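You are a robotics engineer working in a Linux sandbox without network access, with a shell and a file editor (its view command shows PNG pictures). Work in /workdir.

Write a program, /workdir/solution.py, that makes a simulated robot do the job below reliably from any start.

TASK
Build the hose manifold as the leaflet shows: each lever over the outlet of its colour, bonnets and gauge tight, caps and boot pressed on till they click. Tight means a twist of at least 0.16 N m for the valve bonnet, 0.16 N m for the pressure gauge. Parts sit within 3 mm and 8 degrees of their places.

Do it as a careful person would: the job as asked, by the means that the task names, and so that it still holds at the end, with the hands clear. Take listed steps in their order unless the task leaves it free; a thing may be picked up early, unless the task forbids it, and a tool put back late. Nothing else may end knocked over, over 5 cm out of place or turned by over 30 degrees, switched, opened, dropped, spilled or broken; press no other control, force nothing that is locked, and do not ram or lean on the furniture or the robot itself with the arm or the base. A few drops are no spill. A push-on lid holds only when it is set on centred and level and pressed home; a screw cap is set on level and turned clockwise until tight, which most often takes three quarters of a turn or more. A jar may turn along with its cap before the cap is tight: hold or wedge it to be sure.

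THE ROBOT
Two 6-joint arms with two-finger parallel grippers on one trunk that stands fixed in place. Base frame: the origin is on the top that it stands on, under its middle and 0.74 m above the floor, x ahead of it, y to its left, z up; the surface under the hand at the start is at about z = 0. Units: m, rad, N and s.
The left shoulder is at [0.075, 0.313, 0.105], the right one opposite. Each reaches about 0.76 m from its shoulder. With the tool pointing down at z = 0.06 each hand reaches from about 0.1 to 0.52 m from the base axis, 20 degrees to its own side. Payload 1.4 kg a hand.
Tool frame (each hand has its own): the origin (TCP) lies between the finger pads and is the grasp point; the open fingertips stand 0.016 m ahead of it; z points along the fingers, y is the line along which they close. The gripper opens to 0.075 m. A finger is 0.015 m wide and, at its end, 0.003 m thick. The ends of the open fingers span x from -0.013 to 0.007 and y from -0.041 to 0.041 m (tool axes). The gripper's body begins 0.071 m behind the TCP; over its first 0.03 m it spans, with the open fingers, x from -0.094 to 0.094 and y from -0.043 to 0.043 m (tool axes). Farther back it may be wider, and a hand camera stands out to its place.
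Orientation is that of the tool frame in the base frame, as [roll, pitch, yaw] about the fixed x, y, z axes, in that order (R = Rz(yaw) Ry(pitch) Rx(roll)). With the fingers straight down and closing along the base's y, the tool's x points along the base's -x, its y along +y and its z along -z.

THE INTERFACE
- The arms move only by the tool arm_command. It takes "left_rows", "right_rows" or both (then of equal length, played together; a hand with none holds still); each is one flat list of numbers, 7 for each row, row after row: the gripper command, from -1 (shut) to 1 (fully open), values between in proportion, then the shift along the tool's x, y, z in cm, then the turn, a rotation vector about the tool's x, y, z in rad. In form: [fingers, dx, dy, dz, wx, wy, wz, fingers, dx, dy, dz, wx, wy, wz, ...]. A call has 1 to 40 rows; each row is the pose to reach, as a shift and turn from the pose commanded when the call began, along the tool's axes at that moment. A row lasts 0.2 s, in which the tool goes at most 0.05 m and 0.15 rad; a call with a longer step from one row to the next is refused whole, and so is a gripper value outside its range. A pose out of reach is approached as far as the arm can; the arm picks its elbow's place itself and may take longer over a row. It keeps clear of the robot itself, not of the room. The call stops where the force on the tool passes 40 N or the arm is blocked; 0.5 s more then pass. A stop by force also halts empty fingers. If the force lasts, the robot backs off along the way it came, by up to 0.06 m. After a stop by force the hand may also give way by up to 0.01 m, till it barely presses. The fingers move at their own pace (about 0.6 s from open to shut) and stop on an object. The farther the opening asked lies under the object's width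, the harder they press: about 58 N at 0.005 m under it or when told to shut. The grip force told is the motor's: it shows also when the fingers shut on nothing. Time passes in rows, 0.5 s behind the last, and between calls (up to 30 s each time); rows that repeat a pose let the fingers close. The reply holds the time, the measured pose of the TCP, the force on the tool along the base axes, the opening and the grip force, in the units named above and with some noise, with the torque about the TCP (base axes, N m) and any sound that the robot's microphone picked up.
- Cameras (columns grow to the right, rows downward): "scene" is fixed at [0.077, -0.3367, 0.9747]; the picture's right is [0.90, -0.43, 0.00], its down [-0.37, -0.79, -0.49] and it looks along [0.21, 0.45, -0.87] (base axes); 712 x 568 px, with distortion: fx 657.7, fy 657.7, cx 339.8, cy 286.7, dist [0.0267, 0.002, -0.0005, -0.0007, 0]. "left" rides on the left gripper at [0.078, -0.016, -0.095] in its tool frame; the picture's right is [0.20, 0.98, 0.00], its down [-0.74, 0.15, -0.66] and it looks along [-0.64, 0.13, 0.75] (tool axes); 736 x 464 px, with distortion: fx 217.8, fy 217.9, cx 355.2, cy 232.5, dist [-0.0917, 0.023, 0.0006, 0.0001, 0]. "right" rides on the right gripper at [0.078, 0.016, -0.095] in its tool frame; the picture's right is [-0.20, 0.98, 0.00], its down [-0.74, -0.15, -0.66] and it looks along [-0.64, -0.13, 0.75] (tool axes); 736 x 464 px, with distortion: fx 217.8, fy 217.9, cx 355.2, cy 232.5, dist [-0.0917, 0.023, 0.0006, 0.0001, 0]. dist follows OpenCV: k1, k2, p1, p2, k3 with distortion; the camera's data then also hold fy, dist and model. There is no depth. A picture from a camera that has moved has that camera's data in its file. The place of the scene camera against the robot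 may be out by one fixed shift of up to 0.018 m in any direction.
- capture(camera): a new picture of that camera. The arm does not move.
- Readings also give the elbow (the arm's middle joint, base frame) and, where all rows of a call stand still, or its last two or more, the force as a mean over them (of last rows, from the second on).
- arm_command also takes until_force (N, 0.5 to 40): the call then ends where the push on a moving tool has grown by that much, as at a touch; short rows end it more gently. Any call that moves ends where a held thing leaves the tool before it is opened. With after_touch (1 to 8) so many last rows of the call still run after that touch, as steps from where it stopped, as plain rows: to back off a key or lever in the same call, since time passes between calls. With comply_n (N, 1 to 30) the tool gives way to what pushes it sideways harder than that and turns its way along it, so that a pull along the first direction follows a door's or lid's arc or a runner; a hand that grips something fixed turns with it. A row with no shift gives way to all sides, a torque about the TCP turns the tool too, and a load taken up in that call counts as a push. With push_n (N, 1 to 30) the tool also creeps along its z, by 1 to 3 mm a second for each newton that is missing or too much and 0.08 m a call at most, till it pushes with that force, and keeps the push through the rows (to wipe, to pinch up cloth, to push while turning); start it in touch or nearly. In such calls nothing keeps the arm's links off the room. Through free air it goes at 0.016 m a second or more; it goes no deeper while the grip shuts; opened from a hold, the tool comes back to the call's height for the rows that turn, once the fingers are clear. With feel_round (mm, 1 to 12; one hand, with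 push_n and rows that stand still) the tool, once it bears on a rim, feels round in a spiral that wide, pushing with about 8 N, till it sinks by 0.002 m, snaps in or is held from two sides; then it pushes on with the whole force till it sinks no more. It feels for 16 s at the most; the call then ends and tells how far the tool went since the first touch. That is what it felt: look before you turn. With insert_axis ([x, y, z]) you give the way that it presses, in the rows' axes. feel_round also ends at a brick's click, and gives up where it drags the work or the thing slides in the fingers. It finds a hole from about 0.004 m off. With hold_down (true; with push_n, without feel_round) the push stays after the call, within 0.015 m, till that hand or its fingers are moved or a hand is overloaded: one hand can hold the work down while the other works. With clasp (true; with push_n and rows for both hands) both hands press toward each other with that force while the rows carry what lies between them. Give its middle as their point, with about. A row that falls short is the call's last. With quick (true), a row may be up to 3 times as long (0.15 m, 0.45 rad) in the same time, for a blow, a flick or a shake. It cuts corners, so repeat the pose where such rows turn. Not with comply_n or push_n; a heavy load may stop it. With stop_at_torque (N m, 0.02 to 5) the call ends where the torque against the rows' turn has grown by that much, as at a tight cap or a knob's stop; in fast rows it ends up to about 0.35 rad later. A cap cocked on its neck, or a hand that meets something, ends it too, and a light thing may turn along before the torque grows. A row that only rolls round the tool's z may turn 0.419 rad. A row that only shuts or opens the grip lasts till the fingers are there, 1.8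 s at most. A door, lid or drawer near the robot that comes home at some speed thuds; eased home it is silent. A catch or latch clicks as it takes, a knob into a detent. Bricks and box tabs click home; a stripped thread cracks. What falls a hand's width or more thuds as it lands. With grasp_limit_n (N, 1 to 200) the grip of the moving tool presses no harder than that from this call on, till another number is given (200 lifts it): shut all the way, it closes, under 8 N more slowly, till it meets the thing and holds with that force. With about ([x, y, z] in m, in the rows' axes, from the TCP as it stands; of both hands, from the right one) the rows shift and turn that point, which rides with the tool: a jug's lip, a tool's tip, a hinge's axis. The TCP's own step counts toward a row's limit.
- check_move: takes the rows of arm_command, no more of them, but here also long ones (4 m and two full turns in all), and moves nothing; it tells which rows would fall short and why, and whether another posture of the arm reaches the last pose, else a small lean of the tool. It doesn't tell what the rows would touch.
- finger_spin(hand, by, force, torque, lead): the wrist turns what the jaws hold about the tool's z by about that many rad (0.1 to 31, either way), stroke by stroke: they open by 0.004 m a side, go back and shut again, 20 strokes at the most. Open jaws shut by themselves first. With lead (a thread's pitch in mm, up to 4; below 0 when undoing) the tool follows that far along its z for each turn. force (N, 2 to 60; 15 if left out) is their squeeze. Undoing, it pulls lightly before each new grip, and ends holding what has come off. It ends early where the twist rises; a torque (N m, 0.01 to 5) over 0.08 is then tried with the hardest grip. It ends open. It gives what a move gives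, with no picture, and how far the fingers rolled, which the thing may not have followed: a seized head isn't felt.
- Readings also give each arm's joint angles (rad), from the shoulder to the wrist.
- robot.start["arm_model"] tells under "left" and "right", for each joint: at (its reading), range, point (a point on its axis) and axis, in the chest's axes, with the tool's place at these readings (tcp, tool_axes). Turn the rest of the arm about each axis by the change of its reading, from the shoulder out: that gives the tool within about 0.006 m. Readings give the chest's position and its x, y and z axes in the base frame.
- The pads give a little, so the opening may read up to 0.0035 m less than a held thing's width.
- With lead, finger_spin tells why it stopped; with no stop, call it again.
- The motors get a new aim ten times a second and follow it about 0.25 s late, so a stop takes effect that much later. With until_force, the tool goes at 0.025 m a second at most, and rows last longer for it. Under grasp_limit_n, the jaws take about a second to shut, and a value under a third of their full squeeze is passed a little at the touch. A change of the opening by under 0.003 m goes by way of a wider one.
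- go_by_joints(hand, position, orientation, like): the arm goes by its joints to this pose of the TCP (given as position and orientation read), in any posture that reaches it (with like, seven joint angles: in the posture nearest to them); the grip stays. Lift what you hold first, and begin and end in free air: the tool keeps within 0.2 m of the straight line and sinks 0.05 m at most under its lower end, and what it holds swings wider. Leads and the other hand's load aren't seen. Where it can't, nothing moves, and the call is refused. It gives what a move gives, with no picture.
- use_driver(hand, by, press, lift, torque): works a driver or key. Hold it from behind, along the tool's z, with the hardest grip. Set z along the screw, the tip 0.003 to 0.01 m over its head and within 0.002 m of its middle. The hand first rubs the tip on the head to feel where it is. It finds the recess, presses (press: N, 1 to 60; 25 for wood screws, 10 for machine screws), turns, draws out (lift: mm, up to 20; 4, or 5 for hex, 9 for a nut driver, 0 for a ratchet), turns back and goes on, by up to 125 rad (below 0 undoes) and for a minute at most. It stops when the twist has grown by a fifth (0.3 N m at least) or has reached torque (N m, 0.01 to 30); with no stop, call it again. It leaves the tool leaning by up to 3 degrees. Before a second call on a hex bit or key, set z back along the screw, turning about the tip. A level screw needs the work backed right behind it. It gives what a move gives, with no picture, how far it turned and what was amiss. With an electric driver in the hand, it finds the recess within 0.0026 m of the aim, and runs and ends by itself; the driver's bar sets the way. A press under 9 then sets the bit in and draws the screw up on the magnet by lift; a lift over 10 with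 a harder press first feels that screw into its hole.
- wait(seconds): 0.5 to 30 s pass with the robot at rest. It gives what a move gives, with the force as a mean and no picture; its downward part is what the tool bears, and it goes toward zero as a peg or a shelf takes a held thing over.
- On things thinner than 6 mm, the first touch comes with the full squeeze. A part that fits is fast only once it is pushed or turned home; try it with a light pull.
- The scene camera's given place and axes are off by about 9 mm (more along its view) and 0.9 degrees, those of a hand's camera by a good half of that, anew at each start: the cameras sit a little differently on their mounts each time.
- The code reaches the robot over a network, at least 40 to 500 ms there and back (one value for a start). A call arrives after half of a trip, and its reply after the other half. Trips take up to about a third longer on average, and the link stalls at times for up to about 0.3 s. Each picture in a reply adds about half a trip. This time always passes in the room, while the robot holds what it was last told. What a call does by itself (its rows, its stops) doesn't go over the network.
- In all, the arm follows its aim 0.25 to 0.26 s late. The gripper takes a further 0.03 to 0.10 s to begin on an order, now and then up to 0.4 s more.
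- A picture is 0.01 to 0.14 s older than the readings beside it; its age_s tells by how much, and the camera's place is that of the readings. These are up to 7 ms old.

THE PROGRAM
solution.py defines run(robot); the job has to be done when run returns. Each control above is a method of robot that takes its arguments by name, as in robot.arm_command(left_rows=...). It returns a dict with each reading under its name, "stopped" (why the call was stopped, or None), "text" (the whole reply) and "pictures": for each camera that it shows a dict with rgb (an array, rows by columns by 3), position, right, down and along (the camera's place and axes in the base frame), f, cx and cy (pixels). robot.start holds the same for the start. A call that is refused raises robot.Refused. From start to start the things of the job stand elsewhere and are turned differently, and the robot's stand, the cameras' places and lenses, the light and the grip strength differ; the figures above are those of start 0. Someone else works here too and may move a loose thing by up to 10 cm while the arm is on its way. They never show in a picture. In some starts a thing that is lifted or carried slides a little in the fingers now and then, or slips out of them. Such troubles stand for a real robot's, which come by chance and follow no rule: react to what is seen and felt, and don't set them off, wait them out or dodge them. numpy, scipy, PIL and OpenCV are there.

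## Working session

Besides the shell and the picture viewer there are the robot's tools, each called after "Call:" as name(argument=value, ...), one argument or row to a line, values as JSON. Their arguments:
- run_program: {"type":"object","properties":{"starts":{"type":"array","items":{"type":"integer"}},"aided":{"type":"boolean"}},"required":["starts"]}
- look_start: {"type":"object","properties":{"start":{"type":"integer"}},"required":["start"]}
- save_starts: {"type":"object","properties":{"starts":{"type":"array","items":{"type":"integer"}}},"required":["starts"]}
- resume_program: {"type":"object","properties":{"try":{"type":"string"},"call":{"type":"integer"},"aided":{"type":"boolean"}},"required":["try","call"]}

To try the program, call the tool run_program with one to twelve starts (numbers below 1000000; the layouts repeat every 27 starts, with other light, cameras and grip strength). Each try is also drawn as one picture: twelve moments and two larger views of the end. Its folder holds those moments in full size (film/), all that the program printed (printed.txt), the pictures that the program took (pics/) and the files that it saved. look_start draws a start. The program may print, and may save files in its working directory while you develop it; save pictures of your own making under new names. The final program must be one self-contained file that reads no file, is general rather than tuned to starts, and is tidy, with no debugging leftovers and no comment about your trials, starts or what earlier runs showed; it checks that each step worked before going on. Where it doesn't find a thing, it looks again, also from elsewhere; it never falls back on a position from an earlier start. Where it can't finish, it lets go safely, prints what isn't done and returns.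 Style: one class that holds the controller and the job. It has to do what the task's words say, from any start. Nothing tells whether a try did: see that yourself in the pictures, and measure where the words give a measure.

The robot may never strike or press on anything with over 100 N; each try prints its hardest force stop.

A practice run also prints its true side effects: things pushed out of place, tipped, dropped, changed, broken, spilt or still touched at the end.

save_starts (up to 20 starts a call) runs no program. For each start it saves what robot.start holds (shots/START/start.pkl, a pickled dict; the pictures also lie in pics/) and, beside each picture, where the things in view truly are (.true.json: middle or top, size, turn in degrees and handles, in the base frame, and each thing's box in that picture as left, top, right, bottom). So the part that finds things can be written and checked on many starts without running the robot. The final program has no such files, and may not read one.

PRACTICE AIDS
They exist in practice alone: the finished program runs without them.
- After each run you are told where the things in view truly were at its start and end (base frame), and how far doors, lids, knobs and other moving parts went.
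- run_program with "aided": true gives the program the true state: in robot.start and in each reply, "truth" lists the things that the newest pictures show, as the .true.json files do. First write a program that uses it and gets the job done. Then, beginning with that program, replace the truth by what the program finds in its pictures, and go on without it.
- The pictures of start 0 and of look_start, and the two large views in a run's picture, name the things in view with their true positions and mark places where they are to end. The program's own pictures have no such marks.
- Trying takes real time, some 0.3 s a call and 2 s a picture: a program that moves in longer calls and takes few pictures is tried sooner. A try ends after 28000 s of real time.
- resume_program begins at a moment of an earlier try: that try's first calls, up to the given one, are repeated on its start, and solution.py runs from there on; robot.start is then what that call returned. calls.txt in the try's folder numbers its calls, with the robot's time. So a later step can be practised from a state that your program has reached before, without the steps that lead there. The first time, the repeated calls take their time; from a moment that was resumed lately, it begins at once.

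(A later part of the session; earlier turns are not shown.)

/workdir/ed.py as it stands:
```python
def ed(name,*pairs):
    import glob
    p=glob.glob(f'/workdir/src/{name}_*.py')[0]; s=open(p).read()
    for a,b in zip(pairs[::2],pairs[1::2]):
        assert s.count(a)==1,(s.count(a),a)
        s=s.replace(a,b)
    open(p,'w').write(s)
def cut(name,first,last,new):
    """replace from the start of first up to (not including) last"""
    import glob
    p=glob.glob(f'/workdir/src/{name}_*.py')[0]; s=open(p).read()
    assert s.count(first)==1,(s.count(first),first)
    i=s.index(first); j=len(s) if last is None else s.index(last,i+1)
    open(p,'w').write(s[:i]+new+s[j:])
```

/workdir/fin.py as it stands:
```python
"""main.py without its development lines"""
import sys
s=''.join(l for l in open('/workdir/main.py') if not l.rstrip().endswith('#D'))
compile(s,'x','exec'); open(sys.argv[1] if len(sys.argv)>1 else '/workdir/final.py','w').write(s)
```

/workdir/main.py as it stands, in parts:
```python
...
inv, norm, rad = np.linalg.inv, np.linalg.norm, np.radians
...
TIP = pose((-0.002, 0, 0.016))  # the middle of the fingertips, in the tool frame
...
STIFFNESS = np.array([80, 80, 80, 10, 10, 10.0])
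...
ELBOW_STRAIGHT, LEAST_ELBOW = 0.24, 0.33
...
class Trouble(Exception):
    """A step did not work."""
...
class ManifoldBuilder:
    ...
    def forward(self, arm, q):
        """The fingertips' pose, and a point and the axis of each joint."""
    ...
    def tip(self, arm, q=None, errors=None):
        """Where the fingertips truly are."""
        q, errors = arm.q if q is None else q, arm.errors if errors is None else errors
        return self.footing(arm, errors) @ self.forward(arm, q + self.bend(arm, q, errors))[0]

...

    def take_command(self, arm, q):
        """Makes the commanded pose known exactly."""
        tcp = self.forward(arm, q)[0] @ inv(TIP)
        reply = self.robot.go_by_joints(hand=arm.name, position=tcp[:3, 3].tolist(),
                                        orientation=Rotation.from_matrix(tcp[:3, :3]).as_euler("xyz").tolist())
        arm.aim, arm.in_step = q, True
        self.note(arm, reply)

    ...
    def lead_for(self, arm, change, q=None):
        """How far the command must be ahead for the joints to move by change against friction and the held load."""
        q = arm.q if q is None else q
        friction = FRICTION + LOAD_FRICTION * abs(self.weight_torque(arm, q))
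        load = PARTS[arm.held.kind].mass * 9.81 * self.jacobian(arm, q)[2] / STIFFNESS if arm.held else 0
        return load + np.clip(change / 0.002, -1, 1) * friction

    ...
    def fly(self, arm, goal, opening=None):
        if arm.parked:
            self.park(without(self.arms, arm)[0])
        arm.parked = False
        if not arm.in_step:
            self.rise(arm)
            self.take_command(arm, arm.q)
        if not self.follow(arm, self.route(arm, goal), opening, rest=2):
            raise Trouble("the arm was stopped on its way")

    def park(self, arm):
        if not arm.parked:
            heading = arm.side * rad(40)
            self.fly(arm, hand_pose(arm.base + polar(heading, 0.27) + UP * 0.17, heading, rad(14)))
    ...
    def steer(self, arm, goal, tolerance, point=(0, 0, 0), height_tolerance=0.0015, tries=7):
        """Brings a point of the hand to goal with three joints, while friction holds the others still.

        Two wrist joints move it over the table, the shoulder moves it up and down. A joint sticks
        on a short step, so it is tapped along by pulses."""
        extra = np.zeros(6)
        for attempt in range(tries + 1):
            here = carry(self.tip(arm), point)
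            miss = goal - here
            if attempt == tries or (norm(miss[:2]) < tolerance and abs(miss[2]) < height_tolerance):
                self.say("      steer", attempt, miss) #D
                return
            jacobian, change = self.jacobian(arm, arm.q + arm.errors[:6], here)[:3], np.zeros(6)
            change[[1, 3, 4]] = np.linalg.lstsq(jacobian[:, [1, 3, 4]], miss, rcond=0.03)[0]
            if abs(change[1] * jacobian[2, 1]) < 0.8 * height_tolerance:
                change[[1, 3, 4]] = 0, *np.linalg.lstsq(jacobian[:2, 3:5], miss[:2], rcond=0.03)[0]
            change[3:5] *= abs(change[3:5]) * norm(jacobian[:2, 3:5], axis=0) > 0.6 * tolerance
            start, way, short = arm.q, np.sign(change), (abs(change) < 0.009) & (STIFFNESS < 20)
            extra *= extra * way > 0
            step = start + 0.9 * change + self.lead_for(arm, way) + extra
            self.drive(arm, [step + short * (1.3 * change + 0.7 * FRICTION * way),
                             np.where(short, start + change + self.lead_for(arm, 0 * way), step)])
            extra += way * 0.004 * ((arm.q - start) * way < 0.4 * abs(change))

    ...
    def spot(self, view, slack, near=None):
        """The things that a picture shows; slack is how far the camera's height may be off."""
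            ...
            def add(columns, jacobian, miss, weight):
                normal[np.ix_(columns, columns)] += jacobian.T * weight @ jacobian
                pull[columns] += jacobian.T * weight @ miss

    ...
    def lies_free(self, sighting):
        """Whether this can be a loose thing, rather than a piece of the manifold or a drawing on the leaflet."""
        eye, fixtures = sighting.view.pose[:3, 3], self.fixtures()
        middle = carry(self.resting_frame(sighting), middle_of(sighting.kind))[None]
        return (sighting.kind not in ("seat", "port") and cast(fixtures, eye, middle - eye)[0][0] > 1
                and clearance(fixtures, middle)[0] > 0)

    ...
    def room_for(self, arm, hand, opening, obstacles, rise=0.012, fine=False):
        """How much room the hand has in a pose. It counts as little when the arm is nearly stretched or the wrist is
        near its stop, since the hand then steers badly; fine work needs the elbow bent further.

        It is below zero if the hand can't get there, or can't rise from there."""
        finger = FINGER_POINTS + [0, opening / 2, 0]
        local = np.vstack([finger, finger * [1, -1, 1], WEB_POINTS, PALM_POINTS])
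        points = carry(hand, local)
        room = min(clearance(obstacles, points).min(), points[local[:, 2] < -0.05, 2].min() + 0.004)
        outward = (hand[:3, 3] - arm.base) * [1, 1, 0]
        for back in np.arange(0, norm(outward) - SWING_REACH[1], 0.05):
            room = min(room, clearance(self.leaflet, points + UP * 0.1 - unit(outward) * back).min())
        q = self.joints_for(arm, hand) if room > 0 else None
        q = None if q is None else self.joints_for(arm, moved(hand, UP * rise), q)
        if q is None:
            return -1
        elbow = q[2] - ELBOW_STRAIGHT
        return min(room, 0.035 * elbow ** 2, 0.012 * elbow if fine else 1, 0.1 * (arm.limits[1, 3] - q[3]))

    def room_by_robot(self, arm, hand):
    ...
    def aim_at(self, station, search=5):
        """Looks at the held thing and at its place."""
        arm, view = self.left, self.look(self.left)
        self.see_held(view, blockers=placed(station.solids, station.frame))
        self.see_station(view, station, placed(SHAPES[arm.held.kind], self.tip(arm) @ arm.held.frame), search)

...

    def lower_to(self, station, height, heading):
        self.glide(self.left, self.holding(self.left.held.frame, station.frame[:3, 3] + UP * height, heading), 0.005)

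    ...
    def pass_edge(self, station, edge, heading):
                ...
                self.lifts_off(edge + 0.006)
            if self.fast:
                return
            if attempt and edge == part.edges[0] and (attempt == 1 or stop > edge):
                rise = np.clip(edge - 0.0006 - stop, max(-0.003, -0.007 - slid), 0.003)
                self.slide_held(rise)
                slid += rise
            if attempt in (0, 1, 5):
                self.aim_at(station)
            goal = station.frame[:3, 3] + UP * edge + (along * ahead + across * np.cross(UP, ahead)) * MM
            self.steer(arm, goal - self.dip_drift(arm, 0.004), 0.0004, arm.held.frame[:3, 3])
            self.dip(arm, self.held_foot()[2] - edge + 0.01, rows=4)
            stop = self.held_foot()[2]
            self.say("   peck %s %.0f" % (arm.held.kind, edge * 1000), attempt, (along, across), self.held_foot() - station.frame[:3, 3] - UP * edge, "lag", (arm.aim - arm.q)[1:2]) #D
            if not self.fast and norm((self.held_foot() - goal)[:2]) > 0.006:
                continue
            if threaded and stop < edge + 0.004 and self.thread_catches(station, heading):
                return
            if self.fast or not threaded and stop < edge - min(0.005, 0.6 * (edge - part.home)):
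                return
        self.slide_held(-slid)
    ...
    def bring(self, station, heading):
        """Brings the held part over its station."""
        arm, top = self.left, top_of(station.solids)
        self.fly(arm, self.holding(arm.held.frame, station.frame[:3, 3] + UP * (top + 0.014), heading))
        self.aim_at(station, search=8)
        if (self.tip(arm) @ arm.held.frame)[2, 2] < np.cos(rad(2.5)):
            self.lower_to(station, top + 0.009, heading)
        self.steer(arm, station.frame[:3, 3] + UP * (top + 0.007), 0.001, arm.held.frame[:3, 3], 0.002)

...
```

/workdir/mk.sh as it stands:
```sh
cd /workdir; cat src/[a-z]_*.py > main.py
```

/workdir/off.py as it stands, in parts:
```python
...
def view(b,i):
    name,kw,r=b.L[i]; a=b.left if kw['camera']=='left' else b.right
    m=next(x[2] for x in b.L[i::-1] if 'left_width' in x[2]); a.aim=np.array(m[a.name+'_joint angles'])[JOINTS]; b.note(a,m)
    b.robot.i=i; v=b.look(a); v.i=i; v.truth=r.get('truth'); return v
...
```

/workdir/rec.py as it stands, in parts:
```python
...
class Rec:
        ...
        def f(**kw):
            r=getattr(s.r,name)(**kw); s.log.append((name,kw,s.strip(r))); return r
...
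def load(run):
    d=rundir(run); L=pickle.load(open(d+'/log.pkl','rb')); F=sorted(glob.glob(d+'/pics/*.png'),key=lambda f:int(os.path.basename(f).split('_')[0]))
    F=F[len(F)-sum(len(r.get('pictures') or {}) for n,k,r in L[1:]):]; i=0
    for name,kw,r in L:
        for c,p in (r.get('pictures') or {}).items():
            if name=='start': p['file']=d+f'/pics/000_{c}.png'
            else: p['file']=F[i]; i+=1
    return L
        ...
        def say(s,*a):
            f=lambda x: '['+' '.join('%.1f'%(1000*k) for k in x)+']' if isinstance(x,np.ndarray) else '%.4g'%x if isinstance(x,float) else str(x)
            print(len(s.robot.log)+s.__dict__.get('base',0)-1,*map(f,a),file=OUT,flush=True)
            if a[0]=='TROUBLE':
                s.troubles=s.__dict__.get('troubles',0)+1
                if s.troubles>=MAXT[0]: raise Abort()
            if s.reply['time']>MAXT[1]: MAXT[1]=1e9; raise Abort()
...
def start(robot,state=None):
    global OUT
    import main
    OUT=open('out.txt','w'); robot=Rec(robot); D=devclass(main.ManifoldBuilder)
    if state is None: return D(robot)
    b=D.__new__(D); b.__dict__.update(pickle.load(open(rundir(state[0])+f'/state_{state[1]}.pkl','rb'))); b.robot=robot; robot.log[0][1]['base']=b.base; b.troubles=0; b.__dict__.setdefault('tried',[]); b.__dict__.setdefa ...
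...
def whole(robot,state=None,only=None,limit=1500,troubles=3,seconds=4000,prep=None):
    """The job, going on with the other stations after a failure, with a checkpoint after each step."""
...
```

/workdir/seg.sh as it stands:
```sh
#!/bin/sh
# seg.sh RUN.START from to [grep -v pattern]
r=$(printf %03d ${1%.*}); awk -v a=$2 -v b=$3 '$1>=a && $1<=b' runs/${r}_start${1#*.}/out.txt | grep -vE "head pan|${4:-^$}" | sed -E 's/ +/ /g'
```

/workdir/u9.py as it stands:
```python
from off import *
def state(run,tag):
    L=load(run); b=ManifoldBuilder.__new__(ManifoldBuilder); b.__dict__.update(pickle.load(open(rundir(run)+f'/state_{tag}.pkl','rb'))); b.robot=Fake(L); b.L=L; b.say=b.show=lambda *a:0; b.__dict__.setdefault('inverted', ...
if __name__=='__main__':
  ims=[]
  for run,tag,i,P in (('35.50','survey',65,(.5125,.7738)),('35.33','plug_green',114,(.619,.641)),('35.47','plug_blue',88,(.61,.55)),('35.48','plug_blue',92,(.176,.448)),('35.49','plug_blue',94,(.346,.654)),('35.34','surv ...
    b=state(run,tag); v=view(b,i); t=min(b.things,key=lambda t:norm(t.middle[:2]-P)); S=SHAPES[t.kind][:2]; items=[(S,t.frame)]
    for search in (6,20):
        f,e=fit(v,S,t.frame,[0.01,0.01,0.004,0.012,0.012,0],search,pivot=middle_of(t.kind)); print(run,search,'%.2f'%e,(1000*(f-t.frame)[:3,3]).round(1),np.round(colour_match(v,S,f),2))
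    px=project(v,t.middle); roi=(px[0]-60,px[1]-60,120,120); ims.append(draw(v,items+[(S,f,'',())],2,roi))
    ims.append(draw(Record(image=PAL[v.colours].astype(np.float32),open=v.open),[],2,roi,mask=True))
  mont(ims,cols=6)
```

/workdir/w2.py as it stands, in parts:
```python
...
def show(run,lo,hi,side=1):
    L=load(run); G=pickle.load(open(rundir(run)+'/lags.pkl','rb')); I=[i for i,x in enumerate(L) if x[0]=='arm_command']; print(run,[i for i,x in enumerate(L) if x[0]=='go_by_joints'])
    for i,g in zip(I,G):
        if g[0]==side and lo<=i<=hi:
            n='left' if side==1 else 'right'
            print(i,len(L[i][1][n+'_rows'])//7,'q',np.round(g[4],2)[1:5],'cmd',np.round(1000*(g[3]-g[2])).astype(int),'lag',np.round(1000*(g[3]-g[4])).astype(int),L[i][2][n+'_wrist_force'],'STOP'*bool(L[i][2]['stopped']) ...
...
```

View /workdir/v/a.png

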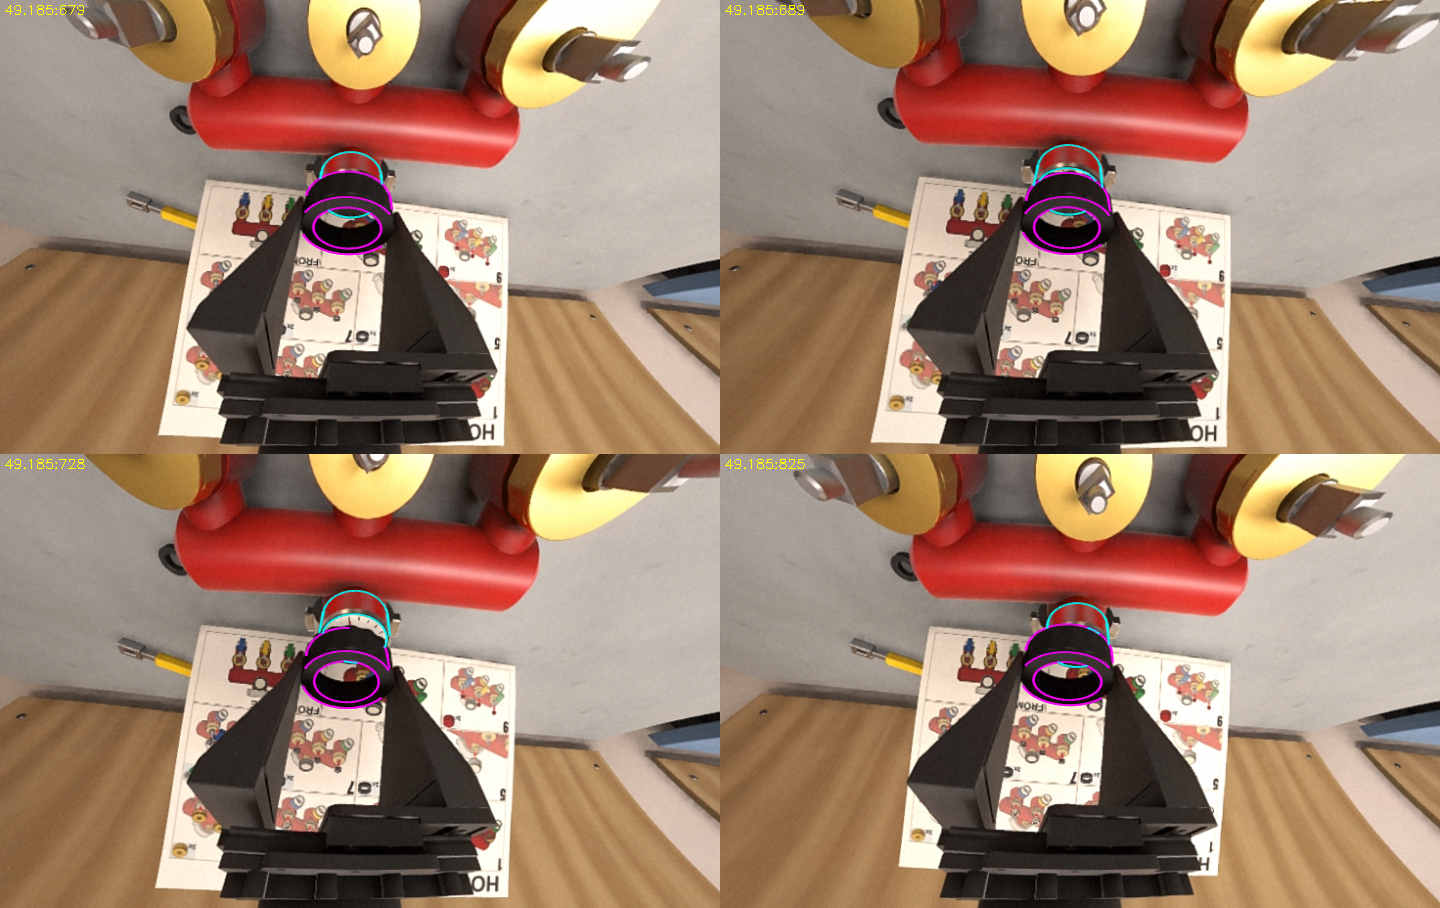

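```bash
cd /workdir; export OMP_NUM_THREADS=1 OPENBLAS_NUM_THREADS=1; cat > w4.py <<'E'
from rec import *
R=pickle.load(open('w3.pkl','rb')); side,aim,q,q0,run=R[:,0],R[:,1:7],R[:,7:13],R[:,13:19],R[:,19]
still=(abs(aim-q0)[:,2]<0.007)&(abs(aim-q0)[:,0]<0.004)
mv=(q-q0)[:,2]*1000
for e0,e1 in ((0,.5),(.5,.6),(.6,.7),(.7,.8),(.8,.9),(.9,1.1),(1.1,1.4),(1.4,3)):
    k=still&(q0[:,2]>e0)&(q0[:,2]<=e1); print(e0,e1,k.sum(),'mean %.1f'%mv[k].mean(),np.percentile(mv[k],[2,10,50,90,98]).round(0))
for r in np.unique(run):
    out=[]
    for s in (1,-1):
        idx=np.nonzero((run==r)&(side==s))[0]; k=still[idx]&(q0[idx,2]<0.95)
        seg=np.split(np.nonzero(k)[0],np.nonzero(np.diff(np.nonzero(k)[0])>12)[0]+1)
        out+=['%s%d:e%.2f:%+.1f(%d)'%('LR'[s<0],idx[g[0]]-np.nonzero(run==r)[0][0],q0[idx[g],2].mean(),mv[idx[g]].mean(),len(g)) for g in seg if len(g)>=6]
    if r>49000: print(int(r),*out)
k=(side==1)&(abs(q[:,4]-1.57)<0.08)&(abs(q[:,5])<0.15)
print([(int(r)%1000,round(aim[k&(run==r),3].max(),2),round(q[k&(run==r),3].max(),2)) for r in np.unique(run) if (k&(run==r)).any()])
E
python3 w4.py | sed 's/np.float64//g'
```

```text
0 0.5 215 mean -1.6 [-83. -41.   0.  36.  72.]
0.5 0.6 185 mean -2.7 [-45. -17.  -0.  15.  28.]
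0.6 0.7 465 mean -0.4 [-22. -10.  -0.  11.  21.]
0.7 0.8 748 mean -0.6 [-16.  -7.  -0.   6.  13.]
0.8 0.9 1011 mean -0.0 [-10.  -5.  -0.   6.  12.]
0.9 1.1 1974 mean -0.3 [-8. -4. -0.  3.  7.]
1.1 1.4 2704 mean -0.0 [-6. -3. -0.  3.  6.]
1.4 3 5271 mean -0.2 [-5. -2. -0.  2.  5.]
49156 L113:e0.81:-1.1(21) L432:e0.84:-1.7(53) L681:e0.89:+0.2(17) L824:e0.79:+1.7(14)
49166 L361:e0.61:-7.4(7) L449:e0.89:+0.3(19) L531:e0.81:+1.4(27) L693:e0.89:+1.0(6) R646:e0.87:+2.6(6)
49168 L124:e0.93:-0.6(26) L182:e0.73:+2.5(10) L261:e0.83:-3.4(28) L318:e0.88:+0.4(6) L537:e0.94:-0.6(6) L559:e0.87:-0.0(48) L655:e0.77:+1.9(21) L814:e0.77:-2.0(6) L861:e0.85:-0.9(20)
49169 L125:e0.73:+2.1(6) L158:e0.66:+0.4(12) L421:e0.73:-0.1(10) L675:e0.72:-0.4(10) L780:e0.91:-0.3(8) R727:e0.79:+5.6(10)
49173 L663:e0.92:-0.2(8) R739:e0.81:-0.2(6)
49176 L209:e0.78:+7.2(8) L824:e0.86:+0.4(17) R646:e0.88:+5.7(10)
49177 L144:e0.75:+0.0(11) L343:e0.83:-1.0(9) L465:e0.88:-0.6(46) L584:e0.85:-0.2(6)
49178 L107:e0.85:-1.9(7) L449:e0.94:-0.2(15) L477:e0.79:+0.0(34) L563:e0.88:-0.5(6) L788:e0.87:-1.9(9) L826:e0.87:+0.7(7)
49180 L168:e0.82:-0.1(19) L241:e0.85:-3.4(18) L436:e0.74:-1.5(37) L513:e0.69:+0.5(27) L609:e0.82:-0.2(10) L668:e0.94:-1.3(6) L708:e0.56:-4.2(101) L823:e0.77:-2.0(48) L1008:e0.75:+5.8(6) L1049:e0.78:+0.7(8)
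49181 L123:e0.87:+1.8(46) L204:e0.92:-0.0(7) L279:e0.91:-2.6(19) L509:e0.66:-4.9(54) L610:e0.46:-19.1(12) L642:e0.73:-1.6(22) L705:e0.57:+2.6(24) L780:e0.91:-0.5(12) L916:e0.88:-0.9(6) L942:e0.77:-1.2(43) L1006:e0.85:-0.1(14) L1033:e0.70:+2.0(10) L1070:e0.80:+0.9(36) R796:e0.87:+1.9(17)
49185 L464:e0.92:-6.9(23) L525:e0.67:-0.3(120) L666:e0.90:+0.0(40) L727:e0.64:+2.4(7) R864:e0.71:+6.1(7)
49188 L100:e0.93:+1.9(12) L461:e0.87:-2.8(35) L750:e0.93:+0.6(13) L855:e0.81:-0.4(6) L895:e0.91:+0.2(8) R698:e0.49:-20.8(28) R947:e0.61:-3.8(7)
[(113, (1.53), (1.55)), (114, (1.53), (1.5)), (115, (1.53), (1.53)), (118, (1.53), (1.52)), (120, (1.53), (1.5)), (121, (1.53), (1.52)), (128, (1.53), (1.52)), (130, (1.53), (1.52)), (131, (1.49), (1.48)), (133, (1.53), (1.52)), (134, (1.53), (1.52)), (143, (1.53), (1.52)), (134, (1.49), (1.48)), (156, (1.53), (1.52)), (166, (1.48), (1.46)), (168, (1.48), (1.48)), (169, (1.53), (1.52)), (156, (1.53), (1.52)), (166, (1.49), (1.46)), (168, (1.51), (1.49)), (169, (1.53), (1.53)), (173, (1.52), (1.51)), (176, (1.53), (1.52)), (177, (1.53), (1.52)), (178, (1.53), (1.52)), (180, (1.53), (1.52)), (181, (1.53), (1.54)), (185, (1.53), (1.49)), (188, (1.53), (1.52))]
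```

```bash
cd /workdir; export OMP_NUM_THREADS=1 OPENBLAS_NUM_THREADS=1; python3 - <<'E'
from rec import *
import re,collections
L=load('49.188')
print(L[867][2]['text']); print({k for k in L[867][2]})
C=collections.Counter()
for d in sorted(glob.glob('runs/049_*')):
    for n,k,r in pickle.load(open(d+'/log.pkl','rb')):
        if n=='arm_command':
            for l in r['text'].split('\n'): C[re.sub(r'[-0-9.]+','#',l)[:230]]+=1
for l,c in C.most_common(45): print(c,l)
E
```

```text
time: 1639.2
left_position: [0.2811, 0.4753, 0.1871]
left_orientation: [-3.14, 0.277, -2.421]
left_wrist_force: [1.2, -0.1, 0.2]
left_mean force: [-0.04, 0.22, 0.0]
left_torque: [0.01, 0.02, 0.03]
left_width: 0.0295
left_gripper_force: 0.2
left_joint angles: [-0.67, -0.021, 0.0, 1.587, 1.3, 1.583, 0.049]
left_elbow: [0.071, 0.3089, 0.3691]
right_position: [0.5645, -0.0908, 0.1106]
right_orientation: [3.07, 0.474, -2.934]
right_wrist_force: [-17.9, -8.5, -9.4]
right_mean force: [-11.8, -4.92, -6.7]
right_torque: [0.39, -0.87, 0.02]
right_width: 0.0697
right_gripper_force: 0.0
right_joint angles: [0.384, 0.974, 0.0, 0.469, 1.218, 1.581, 0.157]
right_elbow: [0.2809, -0.2112, 0.2532]
right joints allow a turn about the tool's z of: [1.92, -2.269]
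chest position: [-0.0002, 0.0001, 0.1049]
chest axes: [[1.0, 0.0, 0.0], [0.0, 1.0, 0.0], [0.0, 0.0, 1.0]]
{'right_torque', 'left_width', "right joints allow a turn about the tool's z of", 'right_wrist_force', 'right_mean force', 'left_wrist_force', 'right_joint angles', 'chest axes', 'left_torque', 'right_width', 'right_orientation', 'text', 'stopped', 'left_elbow', 'left_joint angles', 'left_mean force', 'pictures', 'left_orientation', 'left_gripper_force', 'chest position', 'right_position', 'truth', 'right_gripper_force', 'time', 'right_elbow', 'left_position'}
11386 time: #
11386 left_position: [#, #, #]
11386 left_orientation: [#, #, #]
11386 left_wrist_force: [#, #, #]
11386 left_torque: [#, #, #]
11386 left_width: #
11386 left_gripper_force: #
11386 left_joint angles: [#, #, #, #, #, #, #]
11386 left_elbow: [#, #, #]
11386 right_position: [#, #, #]
11386 right_orientation: [#, #, #]
11386 right_wrist_force: [#, #, #]
11386 right_torque: [#, #, #]
11386 right_width: #
11386 right_gripper_force: #
11386 right_joint angles: [#, #, #, #, #, #, #]
11386 right_elbow: [#, #, #]
11386 chest position: [#, #, #]
11386 chest axes: [[#, #, #], [#, #, #], [#, #, #]]
10411 left joints allow a turn about the tool's z of: [#, #]
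3325 left_mean force: [#, #, #]
3325 right_mean force: [#, #, #]
975 right joints allow a turn about the tool's z of: [#, #]
604 stops so far: #
287 stops so far: #, the hardest at # N
52 stopped in row # (left hand): the torque grew by the amount asked; the commanded pose is now the measured one
45 heard: snap
4 stopped in row # (right hand): the arm was blocked; the commanded pose is now the measured one
2 stopped in row # (left hand): the held thing left the tool; the commanded pose is now the measured one
2 left hand out of reach, approached as far as the arm can: row # (row #: the arm would meet the robot's body; short by # m and # rad)
2 left hand out of reach, approached as far as the arm can: row # (row #: joint # at its end (# is at the shoulder); short by # m and # rad)
2 stopped in row # (right hand): the arm was blocked (hand on something outside); the commanded pose is now the measured one
1 stopped in row # (left hand): the arm was blocked (hand on something outside); the commanded pose is now the measured one
1 left hand out of reach, approached as far as the arm can: row # (row #: the arm can't take that pose from this posture; short by # m and # rad)
1 stopped in row # (right hand): the held thing left the tool; the commanded pose is now the measured one
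1 heard: thud
1 stopped in row # (right hand): the force on the tool passed its limit at # N (the readings are from after the stop); the commanded pose is now the measured one
```

```bash
cd /workdir; export OMP_NUM_THREADS=1 OPENBLAS_NUM_THREADS=1; cat > w5.py <<'E'
from rec import *
R=[]
for d in sorted(glob.glob('runs/04[39]_*')):
    G=pickle.load(open(d+'/lags.pkl','rb'))
    for j,g in enumerate(G):
        rows=g[5]
        if len(rows)==4 and np.allclose(rows[-1],rows[-3]) and not np.allclose(rows[-1],rows[-4]) and abs(g[3]-g[2]).max()>0.05:
            R.append(np.r_[g[0],g[3],g[4],int(d[5:8])*1000+int(d.split('start')[1]),j])
R=np.array(R); lag=R[:,1:7]-R[:,7:13]; m=abs(lag).max(1); s=lag[:,1:4].sum(1); print(len(R))
for e0,e1 in ((0,.45),(.45,.55),(.55,.7),(.7,.9),(.9,1.3),(1.3,3)):
    k=(R[:,3]>e0)&(R[:,3]<=e1); print(e0,e1,k.sum(),'max',np.percentile(m[k],[50,90,98,100]).round(3),'sum',np.percentile(abs(s[k]),[50,90,98,100]).round(3))
for r,l in zip(R,lag):
    if abs(l).max()>0.06: print(int(r[-2]),int(r[-1]),'LR'[int(r[0]<0)],r[2:6].round(2),(l*1000).round().astype(int))
E
python3 w5.py | sed -E 's/ +/ /g'
```

```text
3249
0 0.45 43 max [0.039 0.11 0.14 0.176] sum [0.014 0.043 0.078 0.139]
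0.45 0.55 69 max [0.031 0.073 0.099 0.121] sum [0.018 0.031 0.086 0.111]
0.55 0.7 187 max [0.028 0.051 0.063 0.23 ] sum [0.015 0.035 0.059 0.09 ]
0.7 0.9 350 max [0.025 0.038 0.052 0.097] sum [0.017 0.033 0.049 0.074]
0.9 1.3 685 max [0.024 0.033 0.04 1.068] sum [0.022 0.037 0.045 0.125]
1.3 3 1915 max [0.018 0.029 0.038 1.942] sum [0.015 0.032 0.048 0.547]
43113 702 R [0.95 0.52 1.52 1.43] [ 1 57 -86 54 -13 -9]
43114 88 L [-0.47 2.52 0.01 1.62] [ -7 -7 3 -62 -9 -8]
43114 208 L [1.15 0.39 1.11 1.58] [ 2 39 -64 33 0 2]
43114 230 L [0.89 0.37 1.48 1.68] [ -6 46 -107 47 7 -3]
43115 771 L [1.05 0.33 1.19 1.46] [ 6 48 -41 60 25 34]
43120 643 L [1.02 0.38 1.37 1.61] [ -7 52 -87 45 -9 0]
43120 754 L [-0.11 1.8 1.02 1.46] [-1942 304 -181 -88 -190 -429]
43120 965 R [1.04 0.62 1.16 1.57] [ -1 34 -68 43 0 -2]
43121 664 R [0.94 0.57 1.48 1.38] [ 1 56 -97 55 7 -9]
43128 74 L [0.97 0.43 1.43 1.57] [ 0 36 -72 38 0 1]
43128 175 L [1.14 0.5 0.92 1.57] [ -2 60 -88 38 -3 -7]
43128 190 L [1.13 0.46 0.95 1.58] [ 1 53 -76 45 2 2]
43128 288 L [0.1 1.56 1.26 1.59] [1370 -181 273 -89 20 250]
43128 318 L [1.02 0.36 1.36 1.58] [ 3 55 -109 62 3 3]
43128 629 L [-0.46 2.46 0.59 1.56] [ -8 -55 -119 155 -6 -12]
43128 652 L [0.99 0.44 1.45 1.44] [ 1 49 -94 56 3 -1]
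43128 679 L [0.09 1.59 1.23 1.52] [ 997 -141 194 -143 79 628]
43130 60 L [0.94 0.39 1.32 1.6 ] [ 0 -63 74 -54 3 -3]
43131 583 L [0.99 0.46 1.46 1.42] [ -1 25 -27 92 -5 -4]
43131 585 L [0.99 0.46 1.46 1.42] [ -1 35 -73 71 -7 -1]
43131 608 L [1.05 0.48 1.42 1.44] [-1 -6 17 69 4 1]
43133 429 L [0.93 0.43 1.51 1.71] [ -1 43 -85 45 -11 -3]
43133 577 R [1.05 0.36 1.31 1.56] [ 5 79 -134 72 6 -2]
43133 700 R [0.79 0.83 1.47 1.74] [ 5 42 -66 32 13 11]
43133 707 R [0.94 0.75 1.5 1.72] [ -1 30 -65 33 -1 -1]
43134 185 L [1.05 0.35 1.33 1.56] [ -3 46 -82 52 -10 1]
43134 771 R [0.97 0.46 1.38 1.38] [ 5 35 -75 103 7 -1]
43134 772 R [0.73 0.66 1.44 1.59] [ 9 14 13 63 11 -6]
43134 874 R [0.41 1.61 1.08 1.74] [ 649 -155 699 -333 102 1471]
43134 920 L [0.64 1.29 0.2 1.47] [ 6 29 -54 63 15 2]
49156 510 L [1.02 0.39 1.34 1.62] [ -6 51 -97 51 -5 -2]
49166 50 L [0.97 0.33 1.17 1.55] [ 1 76 -112 77 -1 0]
49166 52 L [0.97 0.33 1.17 1.55] [ 0 74 -111 78 -8 -8]
49166 85 L [0.95 0.63 0.62 1.55] [ 1 20 -65 1 2 0]
49166 368 L [1.05 0.59 0.54 1.55] [ -1 -60 40 -61 1 0]
49168 84 L [-0.46 2.52 0.02 1.59] [ -1 -4 2 -65 -4 -6]
49169 195 L [0.47 1.05 1.45 1.64] [1068 -129 255 -1 20 285]
49169 732 R [1.07 0.54 1.32 1.75] [ -1 36 -61 42 2 -1]
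49173 441 L [1.05 0.41 1.08 1.61] [ -2 -24 65 -27 6 4]
49176 656 R [0.94 0.74 1.27 1.97] [ -1 36 -63 29 3 -2]
49177 358 L [1.09 0.47 1.04 1.57] [ 1 27 -80 32 0 3]
49177 600 L [-0.38 2.28 1.43 1.53] [ 67 160 105 -92 51 87]
49180 356 L [-0.24 2.05 0.64 1.54] [ 4 -18 10 -70 10 1]
49180 546 L [1.08 0.51 1.08 1.52] [ -2 46 -61 38 -2 -5]
49181 86 L [-0.3 2.33 0.28 1.56] [ -3 -2 12 -62 -2 -5]
49181 812 R [0.1 2.03 1.08 1.86] [ 720 -557 1278 -174 186 1531]
49181 905 L [ 0.01 2.05 -0.23 1.48] [ 3 8 21 -70 4 5]
49181 1031 L [1.02 0.41 1.42 1.87] [ 1 67 -124 66 -3 4]
49185 871 R [1.08 0.5 1.33 1.3 ] [ -1 41 -66 33 -2 -2]
49188 688 R [0.94 0.54 1.38 1.44] [ 4 20 -59 68 -11 3]
49188 689 R [0.98 0.46 1.37 1.35] [ 5 31 -41 121 5 -2]
49188 694 R [1.02 0.39 1.39 1.59] [ 3 45 -82 176 6 5]
49188 695 R [0.73 0.64 1.38 1.58] [ 10 58 -204 230 0 1]
49188 697 R [0.87 0.89 1.04 1.6 ] [ 7 -60 37 97 11 15]
49188 719 R [0.91 0.58 1.38 1.31] [ 5 51 -62 62 8 -9]
```

```bash
cd /workdir; ./seg.sh 49.173 225 272 "check |touch" | cut -c1-110; grep -h " held " runs/049_*/out.txt | sed -E 's/.*axis \[([-0-9.]+) ([-0-9.]+)\].*/\1 \2/' | awk '{t=sqrt($1*$1+$2*$2); if (t<500) h[int(t/17.45)]++} END{for(i=0;i<14;i++) printf "%d:%d ",i,h[i]}'; echo; grep -h " peck " runs/049_*/out.txt | sed -E 's/ (green|blue|yellow) / /' | awk '{k=$3" "$4; n[k]++; if($5==0) f[k]++; if($5==3) t[k]++; if($5==6) s[k]++} END{for(k in n) print k,n[k],f[k],t[k]+0,s[k]+0}' | sort
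```

```text
227 steer 7 [1.4 0.2 -0.2]
228 peck ring 90 0 (0, 0) [-2.9 0.5 -0.1] lag [43.9]
230 held 0.81 [0.8 0.2 -1.1] axis [134.9 -10.3]
230 station 0.47 [-0.1 0.7 -0.0]
237 steer 7 [1.0 -0.3 -0.3]
238 peck ring 90 1 (0, 0) [-2.5 0.3 1.6] lag [45.0]
246 steer 7 [1.9 -0.9 -1.3]
247 peck ring 90 2 (1, 0) [-2.4 0.5 0.1] lag [44.5]
249 pull 7.6 [4.4, -0.5, -1.0]
257 steer 7 [0.6 0.3 -0.9]
258 peck ring 90 3 (-1, 0) [-2.6 -0.3 2.0] lag [49.0]
266 steer 7 [2.7 -0.0 1.0]
267 peck ring 90 4 (2, 0) [-1.6 -0.2 -0.7] lag [35.8]
269 pull 5.5 [5.9, -0.6, -2.1]
271 held 0.79 [0.8 -0.0 -1.1] axis [159.5 -11.1]
271 station 0.61 [0.1 -0.5 0.0]
0:505 1:301 2:105 3:33 4:22 5:8 6:2 7:2 8:0 9:1 10:0 11:0 12:0 13:0 
bonnet 72 46 36 0 0
bonnet 93 45 36 1 0
boot 106 32 13 2 1
cap 120 34 33 0 0
collar 111 47 35 3 0
gauge 79 16 12 0 0
lever 111 56 34 4 1
lever 120 34 34 0 0
plug 72 38 36 0 0
ring 111 65 37 6 0
ring 90 48 37 1 1
```

```bash
cd /workdir; export OMP_NUM_THREADS=1 OPENBLAS_NUM_THREADS=1; grep -n take_command src/*.py *.py | grep -v "^main\|^old" | cut -c1-120; python3 - <<'E'
from ed import *
ed('c','''    def take_command(self, arm, q):
        """Makes the commanded pose known exactly."""
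        tcp = self.forward(arm, q)[0] @ inv(TIP)
''','''    def take_command(self, arm):
        """Commands the pose in which the arm stands, so that the commanded pose is known exactly."""
        q = arm.q + self.lead_for(arm, np.zeros(6))
        tcp = self.forward(arm, q)[0] @ inv(TIP)
''',
'''            self.take_command(arm, arm.q)
''','''            self.take_command(arm)
''',
'''            raise Trouble("the arm was stopped on its way")
''','''            raise Trouble("the arm was stopped on its way")
        if arm.q[2] < 1 and abs(arm.aim - arm.q).max() > 0.06:  # a nearly stretched arm may stray from its command
            self.say("   RESYNC", arm.aim - arm.q) #D
            self.take_command(arm)
''',
'''        extra = np.zeros(6)
        for attempt in range(tries + 1):''','''        extra, elbow = np.zeros(6), arm.q[2]
        for attempt in range(tries + 1):''',
'''            start, way, short = arm.q, np.sign(change), (abs(change) < 0.009) & (STIFFNESS < 20)
''','''            start, way, short = arm.q.copy(), np.sign(change), (abs(change) < 0.009) & (STIFFNESS < 20)
            start[2] = elbow
''')
ed('e','''        elbow = q[2] - ELBOW_STRAIGHT
        return min(room, 0.035 * elbow ** 2, 0.012 * elbow if fine else 1, 0.1 * (arm.limits[1, 3] - q[3]))
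''','''        elbow, wrist = q[2] - ELBOW_STRAIGHT, arm.limits[1, 3] - q[3]
        return min(room, 0.035 * elbow ** 2, 0.1 * wrist, min(0.012 * elbow, 0.06 * wrist - 0.001) if fine else 1)
''','fine work needs the elbow bent further','fine work needs wider margins',
'''                self.aim_at(station)
            goal =''','''                self.aim_at(station)
            if attempt and self.held_lean() > rad(4):
                self.say("    LEVEL %.1f" % np.degrees(self.held_lean())) #D
                self.lower_to(station, edge + 0.005, heading)
            goal =''',
'''        if (self.tip(arm) @ arm.held.frame)[2, 2] < np.cos(rad(2.5)):''','''        if self.held_lean() > rad(2.5):''',
'''    def lower_to(self''','''    def held_lean(self):
        return np.arcsin(norm((self.tip(self.left) @ self.left.held.frame)[:2, 2]))

    def lower_to(self''')
E
sh mk.sh; python3 lint.py; cat > solution.py <<'E'
import sys; sys.path.insert(0,'/workdir')
from main import *
import rec
def run(robot): rec.whole(robot, state=('49.177','collar_blue'), only=lambda k,s:k=='collar', prep=rec.sync, troubles=4, seconds=3600, limit=1500)
E
grep -n "checkpoint" runs/049_start177/out.txt | tail -2; grep -n "checkpoint" runs/049_start188/out.txt | sed -n 14,22p;  grep -n "checkpoint" runs/049_start180/out.txt | sed -n 14,22p; grep -n "checkpoint" runs/049_start173/out.txt | sed -n 3,8p; grep -n "checkpoint" runs/049_start169/out.txt | sed -n 6,10p
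```

```text
src/c_motion.py:129:    def take_command(self, arm, q):
src/c_motion.py:243:            self.take_command(arm, arm.q)
final.py:560:    def take_command(self, arm, q):
final.py:668:            self.take_command(arm, arm.q)
p2.py:59:            self.take_command(arm, arm.q)
p2.py:62:            self.take_command(arm, arm.q)
unused globals {'run'}
unused methods set() unknown self set()
464:748 == checkpoint collar_green
486:773 == checkpoint collar_blue
471:762 == checkpoint collar_yellow
509:814 == checkpoint collar_green
601:953 == checkpoint lever_blue
655:1044 == checkpoint lever_yellow
686:1092 == checkpoint lever_green
719:1128 == checkpoint cap_blue
756:1178 == checkpoint cap_yellow
792:1228 == checkpoint cap_green
797:1230 == checkpoint lever_blue2
504:810 == checkpoint collar_yellow
541:863 == checkpoint collar_green
666:1108 == checkpoint lever_blue
696:1148 == checkpoint lever_yellow
755:1241 == checkpoint lever_green
778:1266 == checkpoint cap_blue
849:1351 == checkpoint cap_yellow
887:1407 == checkpoint cap_green
892:1409 == checkpoint lever_blue2
44:106 == checkpoint plug_green
63:132 == checkpoint plug_yellow
88:166 == checkpoint ring_blue
113:197 == checkpoint ring_green
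202:368 == checkpoint ring_yellow
249:444 == checkpoint bonnet_blue
230:331 == checkpoint ring_green
263:373 == checkpoint ring_yellow
329:465 == checkpoint bonnet_blue
468:661 == checkpoint bonnet_green
619:881 == checkpoint bonnet_yellow
```

Call:
resume_program(
  try="049_start177",
  call=773,
  aided=true,
)

```text
start 177: the program ran to its end; ended at 1735 s after 537 calls; force stops 0; side effects: none; picture: runs/050_start177/film.png
truly, at the start (base frame, m): manifold body middle [0.452, 0.356, 0.04], turned -86.0 degrees; valve plug middle [0.484, 0.563, 0.052], turned 142.0 degrees; gland ring middle [0.12, 0.496, 0.007], turned -35.0 degrees; spacer collar middle [0.415, -0.117, 0.005], turned 103.0 degrees; valve lever middle [0.617, 0.024, 0.008], turned 172.0 degrees; valve plug middle [0.293, 0.483, 0.052], turned 106.0 degrees; gland ring middle [0.545, 0.618, 0.007], turned -167.0 degrees; spacer collar middle [0.152, 0.315, 0.005], turned 152.0 degrees; valve lever middle [0.277, -0.032, 0.008], turned 104.0 degrees; valve plug middle [0.175, 0.397, 0.052], turned -37.0 degrees; gland ring middle [0.221, 0.579, 0.007], turned -37.0 degrees; spacer collar middle [0.368, 0.132, 0.005], turned 159.0 degrees; valve lever middle [0.516, 0.064, 0.008], turned -110.0 degrees; valve bonnet middle [0.309, 0.615, 0.011], turned -127.0 degrees; stem cap middle [0.124, -0.098, 0.007], turned 71.0 degrees; valve bonnet middle [0.443, 0.659, 0.011], turned 177.0 degrees
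truly, at the end (base frame, m): manifold body middle [0.452, 0.356, 0.04], turned -86.0 degrees; valve plug middle [0.43, 0.259, 0.068], turned 104.0 degrees; spacer collar middle [0.429, 0.258, 0.088], turned 147.0 degrees; valve lever middle [0.617, 0.024, 0.008], turned 172.0 degrees; valve plug middle [0.415, 0.448, 0.068], turned 90.0 degrees; spacer collar middle [0.421, 0.354, 0.088], turned 167.0 degrees; valve lever middle [0.277, -0.032, 0.008], turned 104.0 degrees; valve plug middle [0.422, 0.353, 0.068], turned -85.0 degrees; spacer collar middle [0.415, 0.447, 0.088], turned -149.0 degrees; valve lever middle [0.516, 0.064, 0.008], turned -110.0 degrees; valve bonnet middle [0.415, 0.448, 0.073], turned -138.0 degrees; stem cap middle [0.124, -0.098, 0.007], turned 71.0 degrees; valve bonnet middle [0.429, 0.259, 0.073], turned 145.0 degrees; stem cap middle [0.468, -0.065, 0.007], turned 170.0 degrees; valve bonnet middle [0.422, 0.353, 0.073], turned -39.0 degrees; stem cap middle [0.287, -0.144, 0.007], turned -162.0 degrees
collar: the arm was stopped on its way
```

```bash
cd /workdir; export OMP_NUM_THREADS=1 OPENBLAS_NUM_THREADS=1; grep -E "RESYNC|LEVEL|TROUBLE|END|CRASH|TOUCH|pick" runs/050_start177/out.txt | cut -c1-130; cat > w6.py <<'E'
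from u9 import *
from multiprocessing import Pool
def job(i):
    b=state('49.169','bonnet_blue'); b.unsteady.add('bonnet'); v=view(b,i)
    return i,[(round(s.score,2),round(s.distance,2),s.frame[:3,2].round(1).tolist()) for s in b.spot(v,0.004) if s.kind=='bonnet' and s.score>0.4 and b.lies_free(s)]
if __name__=='__main__':
    for r in Pool(4).map(job,(396,398,402,469,472,477,495,497,501,525,559,578,597,599)): print(r)
E
time python3 w6.py | sed 's/np.float64//g'; python3 fin.py solution.py; python3 lint.py; wc solution.py; grep -c "#D" solution.py; mkdir -p old/src_051; cp src/*.py old/src_051; cp solution.py old/solution_051.py; python3 -c "import ast;ast.parse(open('solution.py').read())"
```

```text
960 pick collar left [146.5 316.3 4.5] yaw 30 tilt -5 skew 0 room 9 relay
963 TROUBLE the arm was stopped on its way
1250 pick collar left [146.5 316.3 4.5] yaw 15 tilt -20 skew 0 room 3 relay
1263    TOUCH left 0.2 r 0.09 [2.0 1.9 0.7]
1276 pick collar left [120.2 594.1 4.5] yaw 0 tilt 10 skew 0 room 56 direct
1285    TOUCH left 0.2 r 0.30 [-0.8 2.4 0.9]
1310 END [] t=1735 real=614
(396, [(np.float32(0.98), (0.3), [-0.0, -0.0, 1.0]), (np.float32(0.93), (0.22), [-0.0, 0.0, 1.0])])
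(398, [(np.float32(0.95), (0.26), [-0.0, -0.0, 1.0]), (np.float32(0.75), (0.16), [-0.0, 0.0, 1.0]), (np.float32(0.6), (0.54), [0.0, 0.0, 1.0])])
(402, [(np.float32(0.93), (0.26), [-0.0, -0.0, 1.0]), (np.float32(0.75), (0.16), [-0.0, 0.0, 1.0]), (np.float32(0.69), (0.54), [0.0, -0.0, 1.0])])
(469, [(np.float32(0.9), (0.22), [-0.0, -0.0, 1.0]), (np.float32(0.67), (0.49), [-0.0, 0.0, 1.0])])
(472, [(np.float32(0.66), (0.16), [0.0, -0.0, -1.0])])
(477, [(np.float32(0.69), (0.16), [-0.0, -0.0, -1.0])])
(495, [(np.float32(0.65), (0.19), [1.0, -0.2, -0.0])])
(497, [(np.float32(0.87), (0.18), [1.0, -0.3, -0.0])])
(501, [(np.float32(0.88), (0.18), [1.0, -0.3, -0.0])])
(525, [(np.float32(0.81), (0.18), [-0.8, 0.6, 0.0])])
(559, [(np.float32(0.82), (0.21), [-0.8, 0.6, 0.0])])
(578, [(np.float32(0.83), (0.22), [0.7, -0.7, -0.0])])
(597, [((0.83), (0.22), [-0.0, -0.0, 1.0])])
(599, [(np.float32(0.88), (0.16), [-0.0, -0.0, 1.0])])
unused item without
unused frame placed
unused corners edges_of
unused spread edges_of
unused self forward
unused self footing
unused before follow
unused self swing
unused lead dip
unused lead press
unused side look
unused self table_colour
unused slack spot
unused near spot
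unused self resting_frame
unused self fingertip_pixels
unused self measures
unused self varied
unused distance map_table
unused colours find_body
unused body matches
unused near obstacles
unused reach obstacles
unused self opening_for
unused self holding
unused in_hand mounting_room
unused heading mounting_room
unused self grasp_poses
unused facing free_place
unused shift hands
unused self see_station
unused foot thread_catches
unused hand thread_catches
unused globals {'run'}
unused methods {'__init__'} unknown self set()
  1907  13135 108001 solution.py
0
real	0m7.292s
user	0m12.747s
sys	0m0.456s
```

```bash
cd /workdir; export OMP_NUM_THREADS=1 OPENBLAS_NUM_THREADS=1; sed -i 's/b.unsteady.add(.bonnet.); v/b.unsteady.add("bonnet"); b.things=[]; v/; s/(396,398.*599)/(472,477,527)/' w6.py; python3 w6.py | sed 's/np.float64//g'; grep -nE "say\(|show\(|truth|lags|open\(" solution.py; python3 -c "
import solution; print([n for n in dir(solution.ManifoldBuilder) if not n.startswith('_')].__len__())"; head -5 solution.py
```

```text
(472, [(np.float32(0.66), (0.16), [-0.0, 0.0, 1.0])])
(477, [(np.float32(0.69), (0.16), [0.0, 0.0, 1.0])])
(527, [(np.float32(0.8), (0.23), [0.8, -0.6, 0.0])])
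107
"""Builds the hose manifold with two soft arms and their hand cameras."""
import re
from itertools import combinations, permutations, product
from types import SimpleNamespace as Record
```

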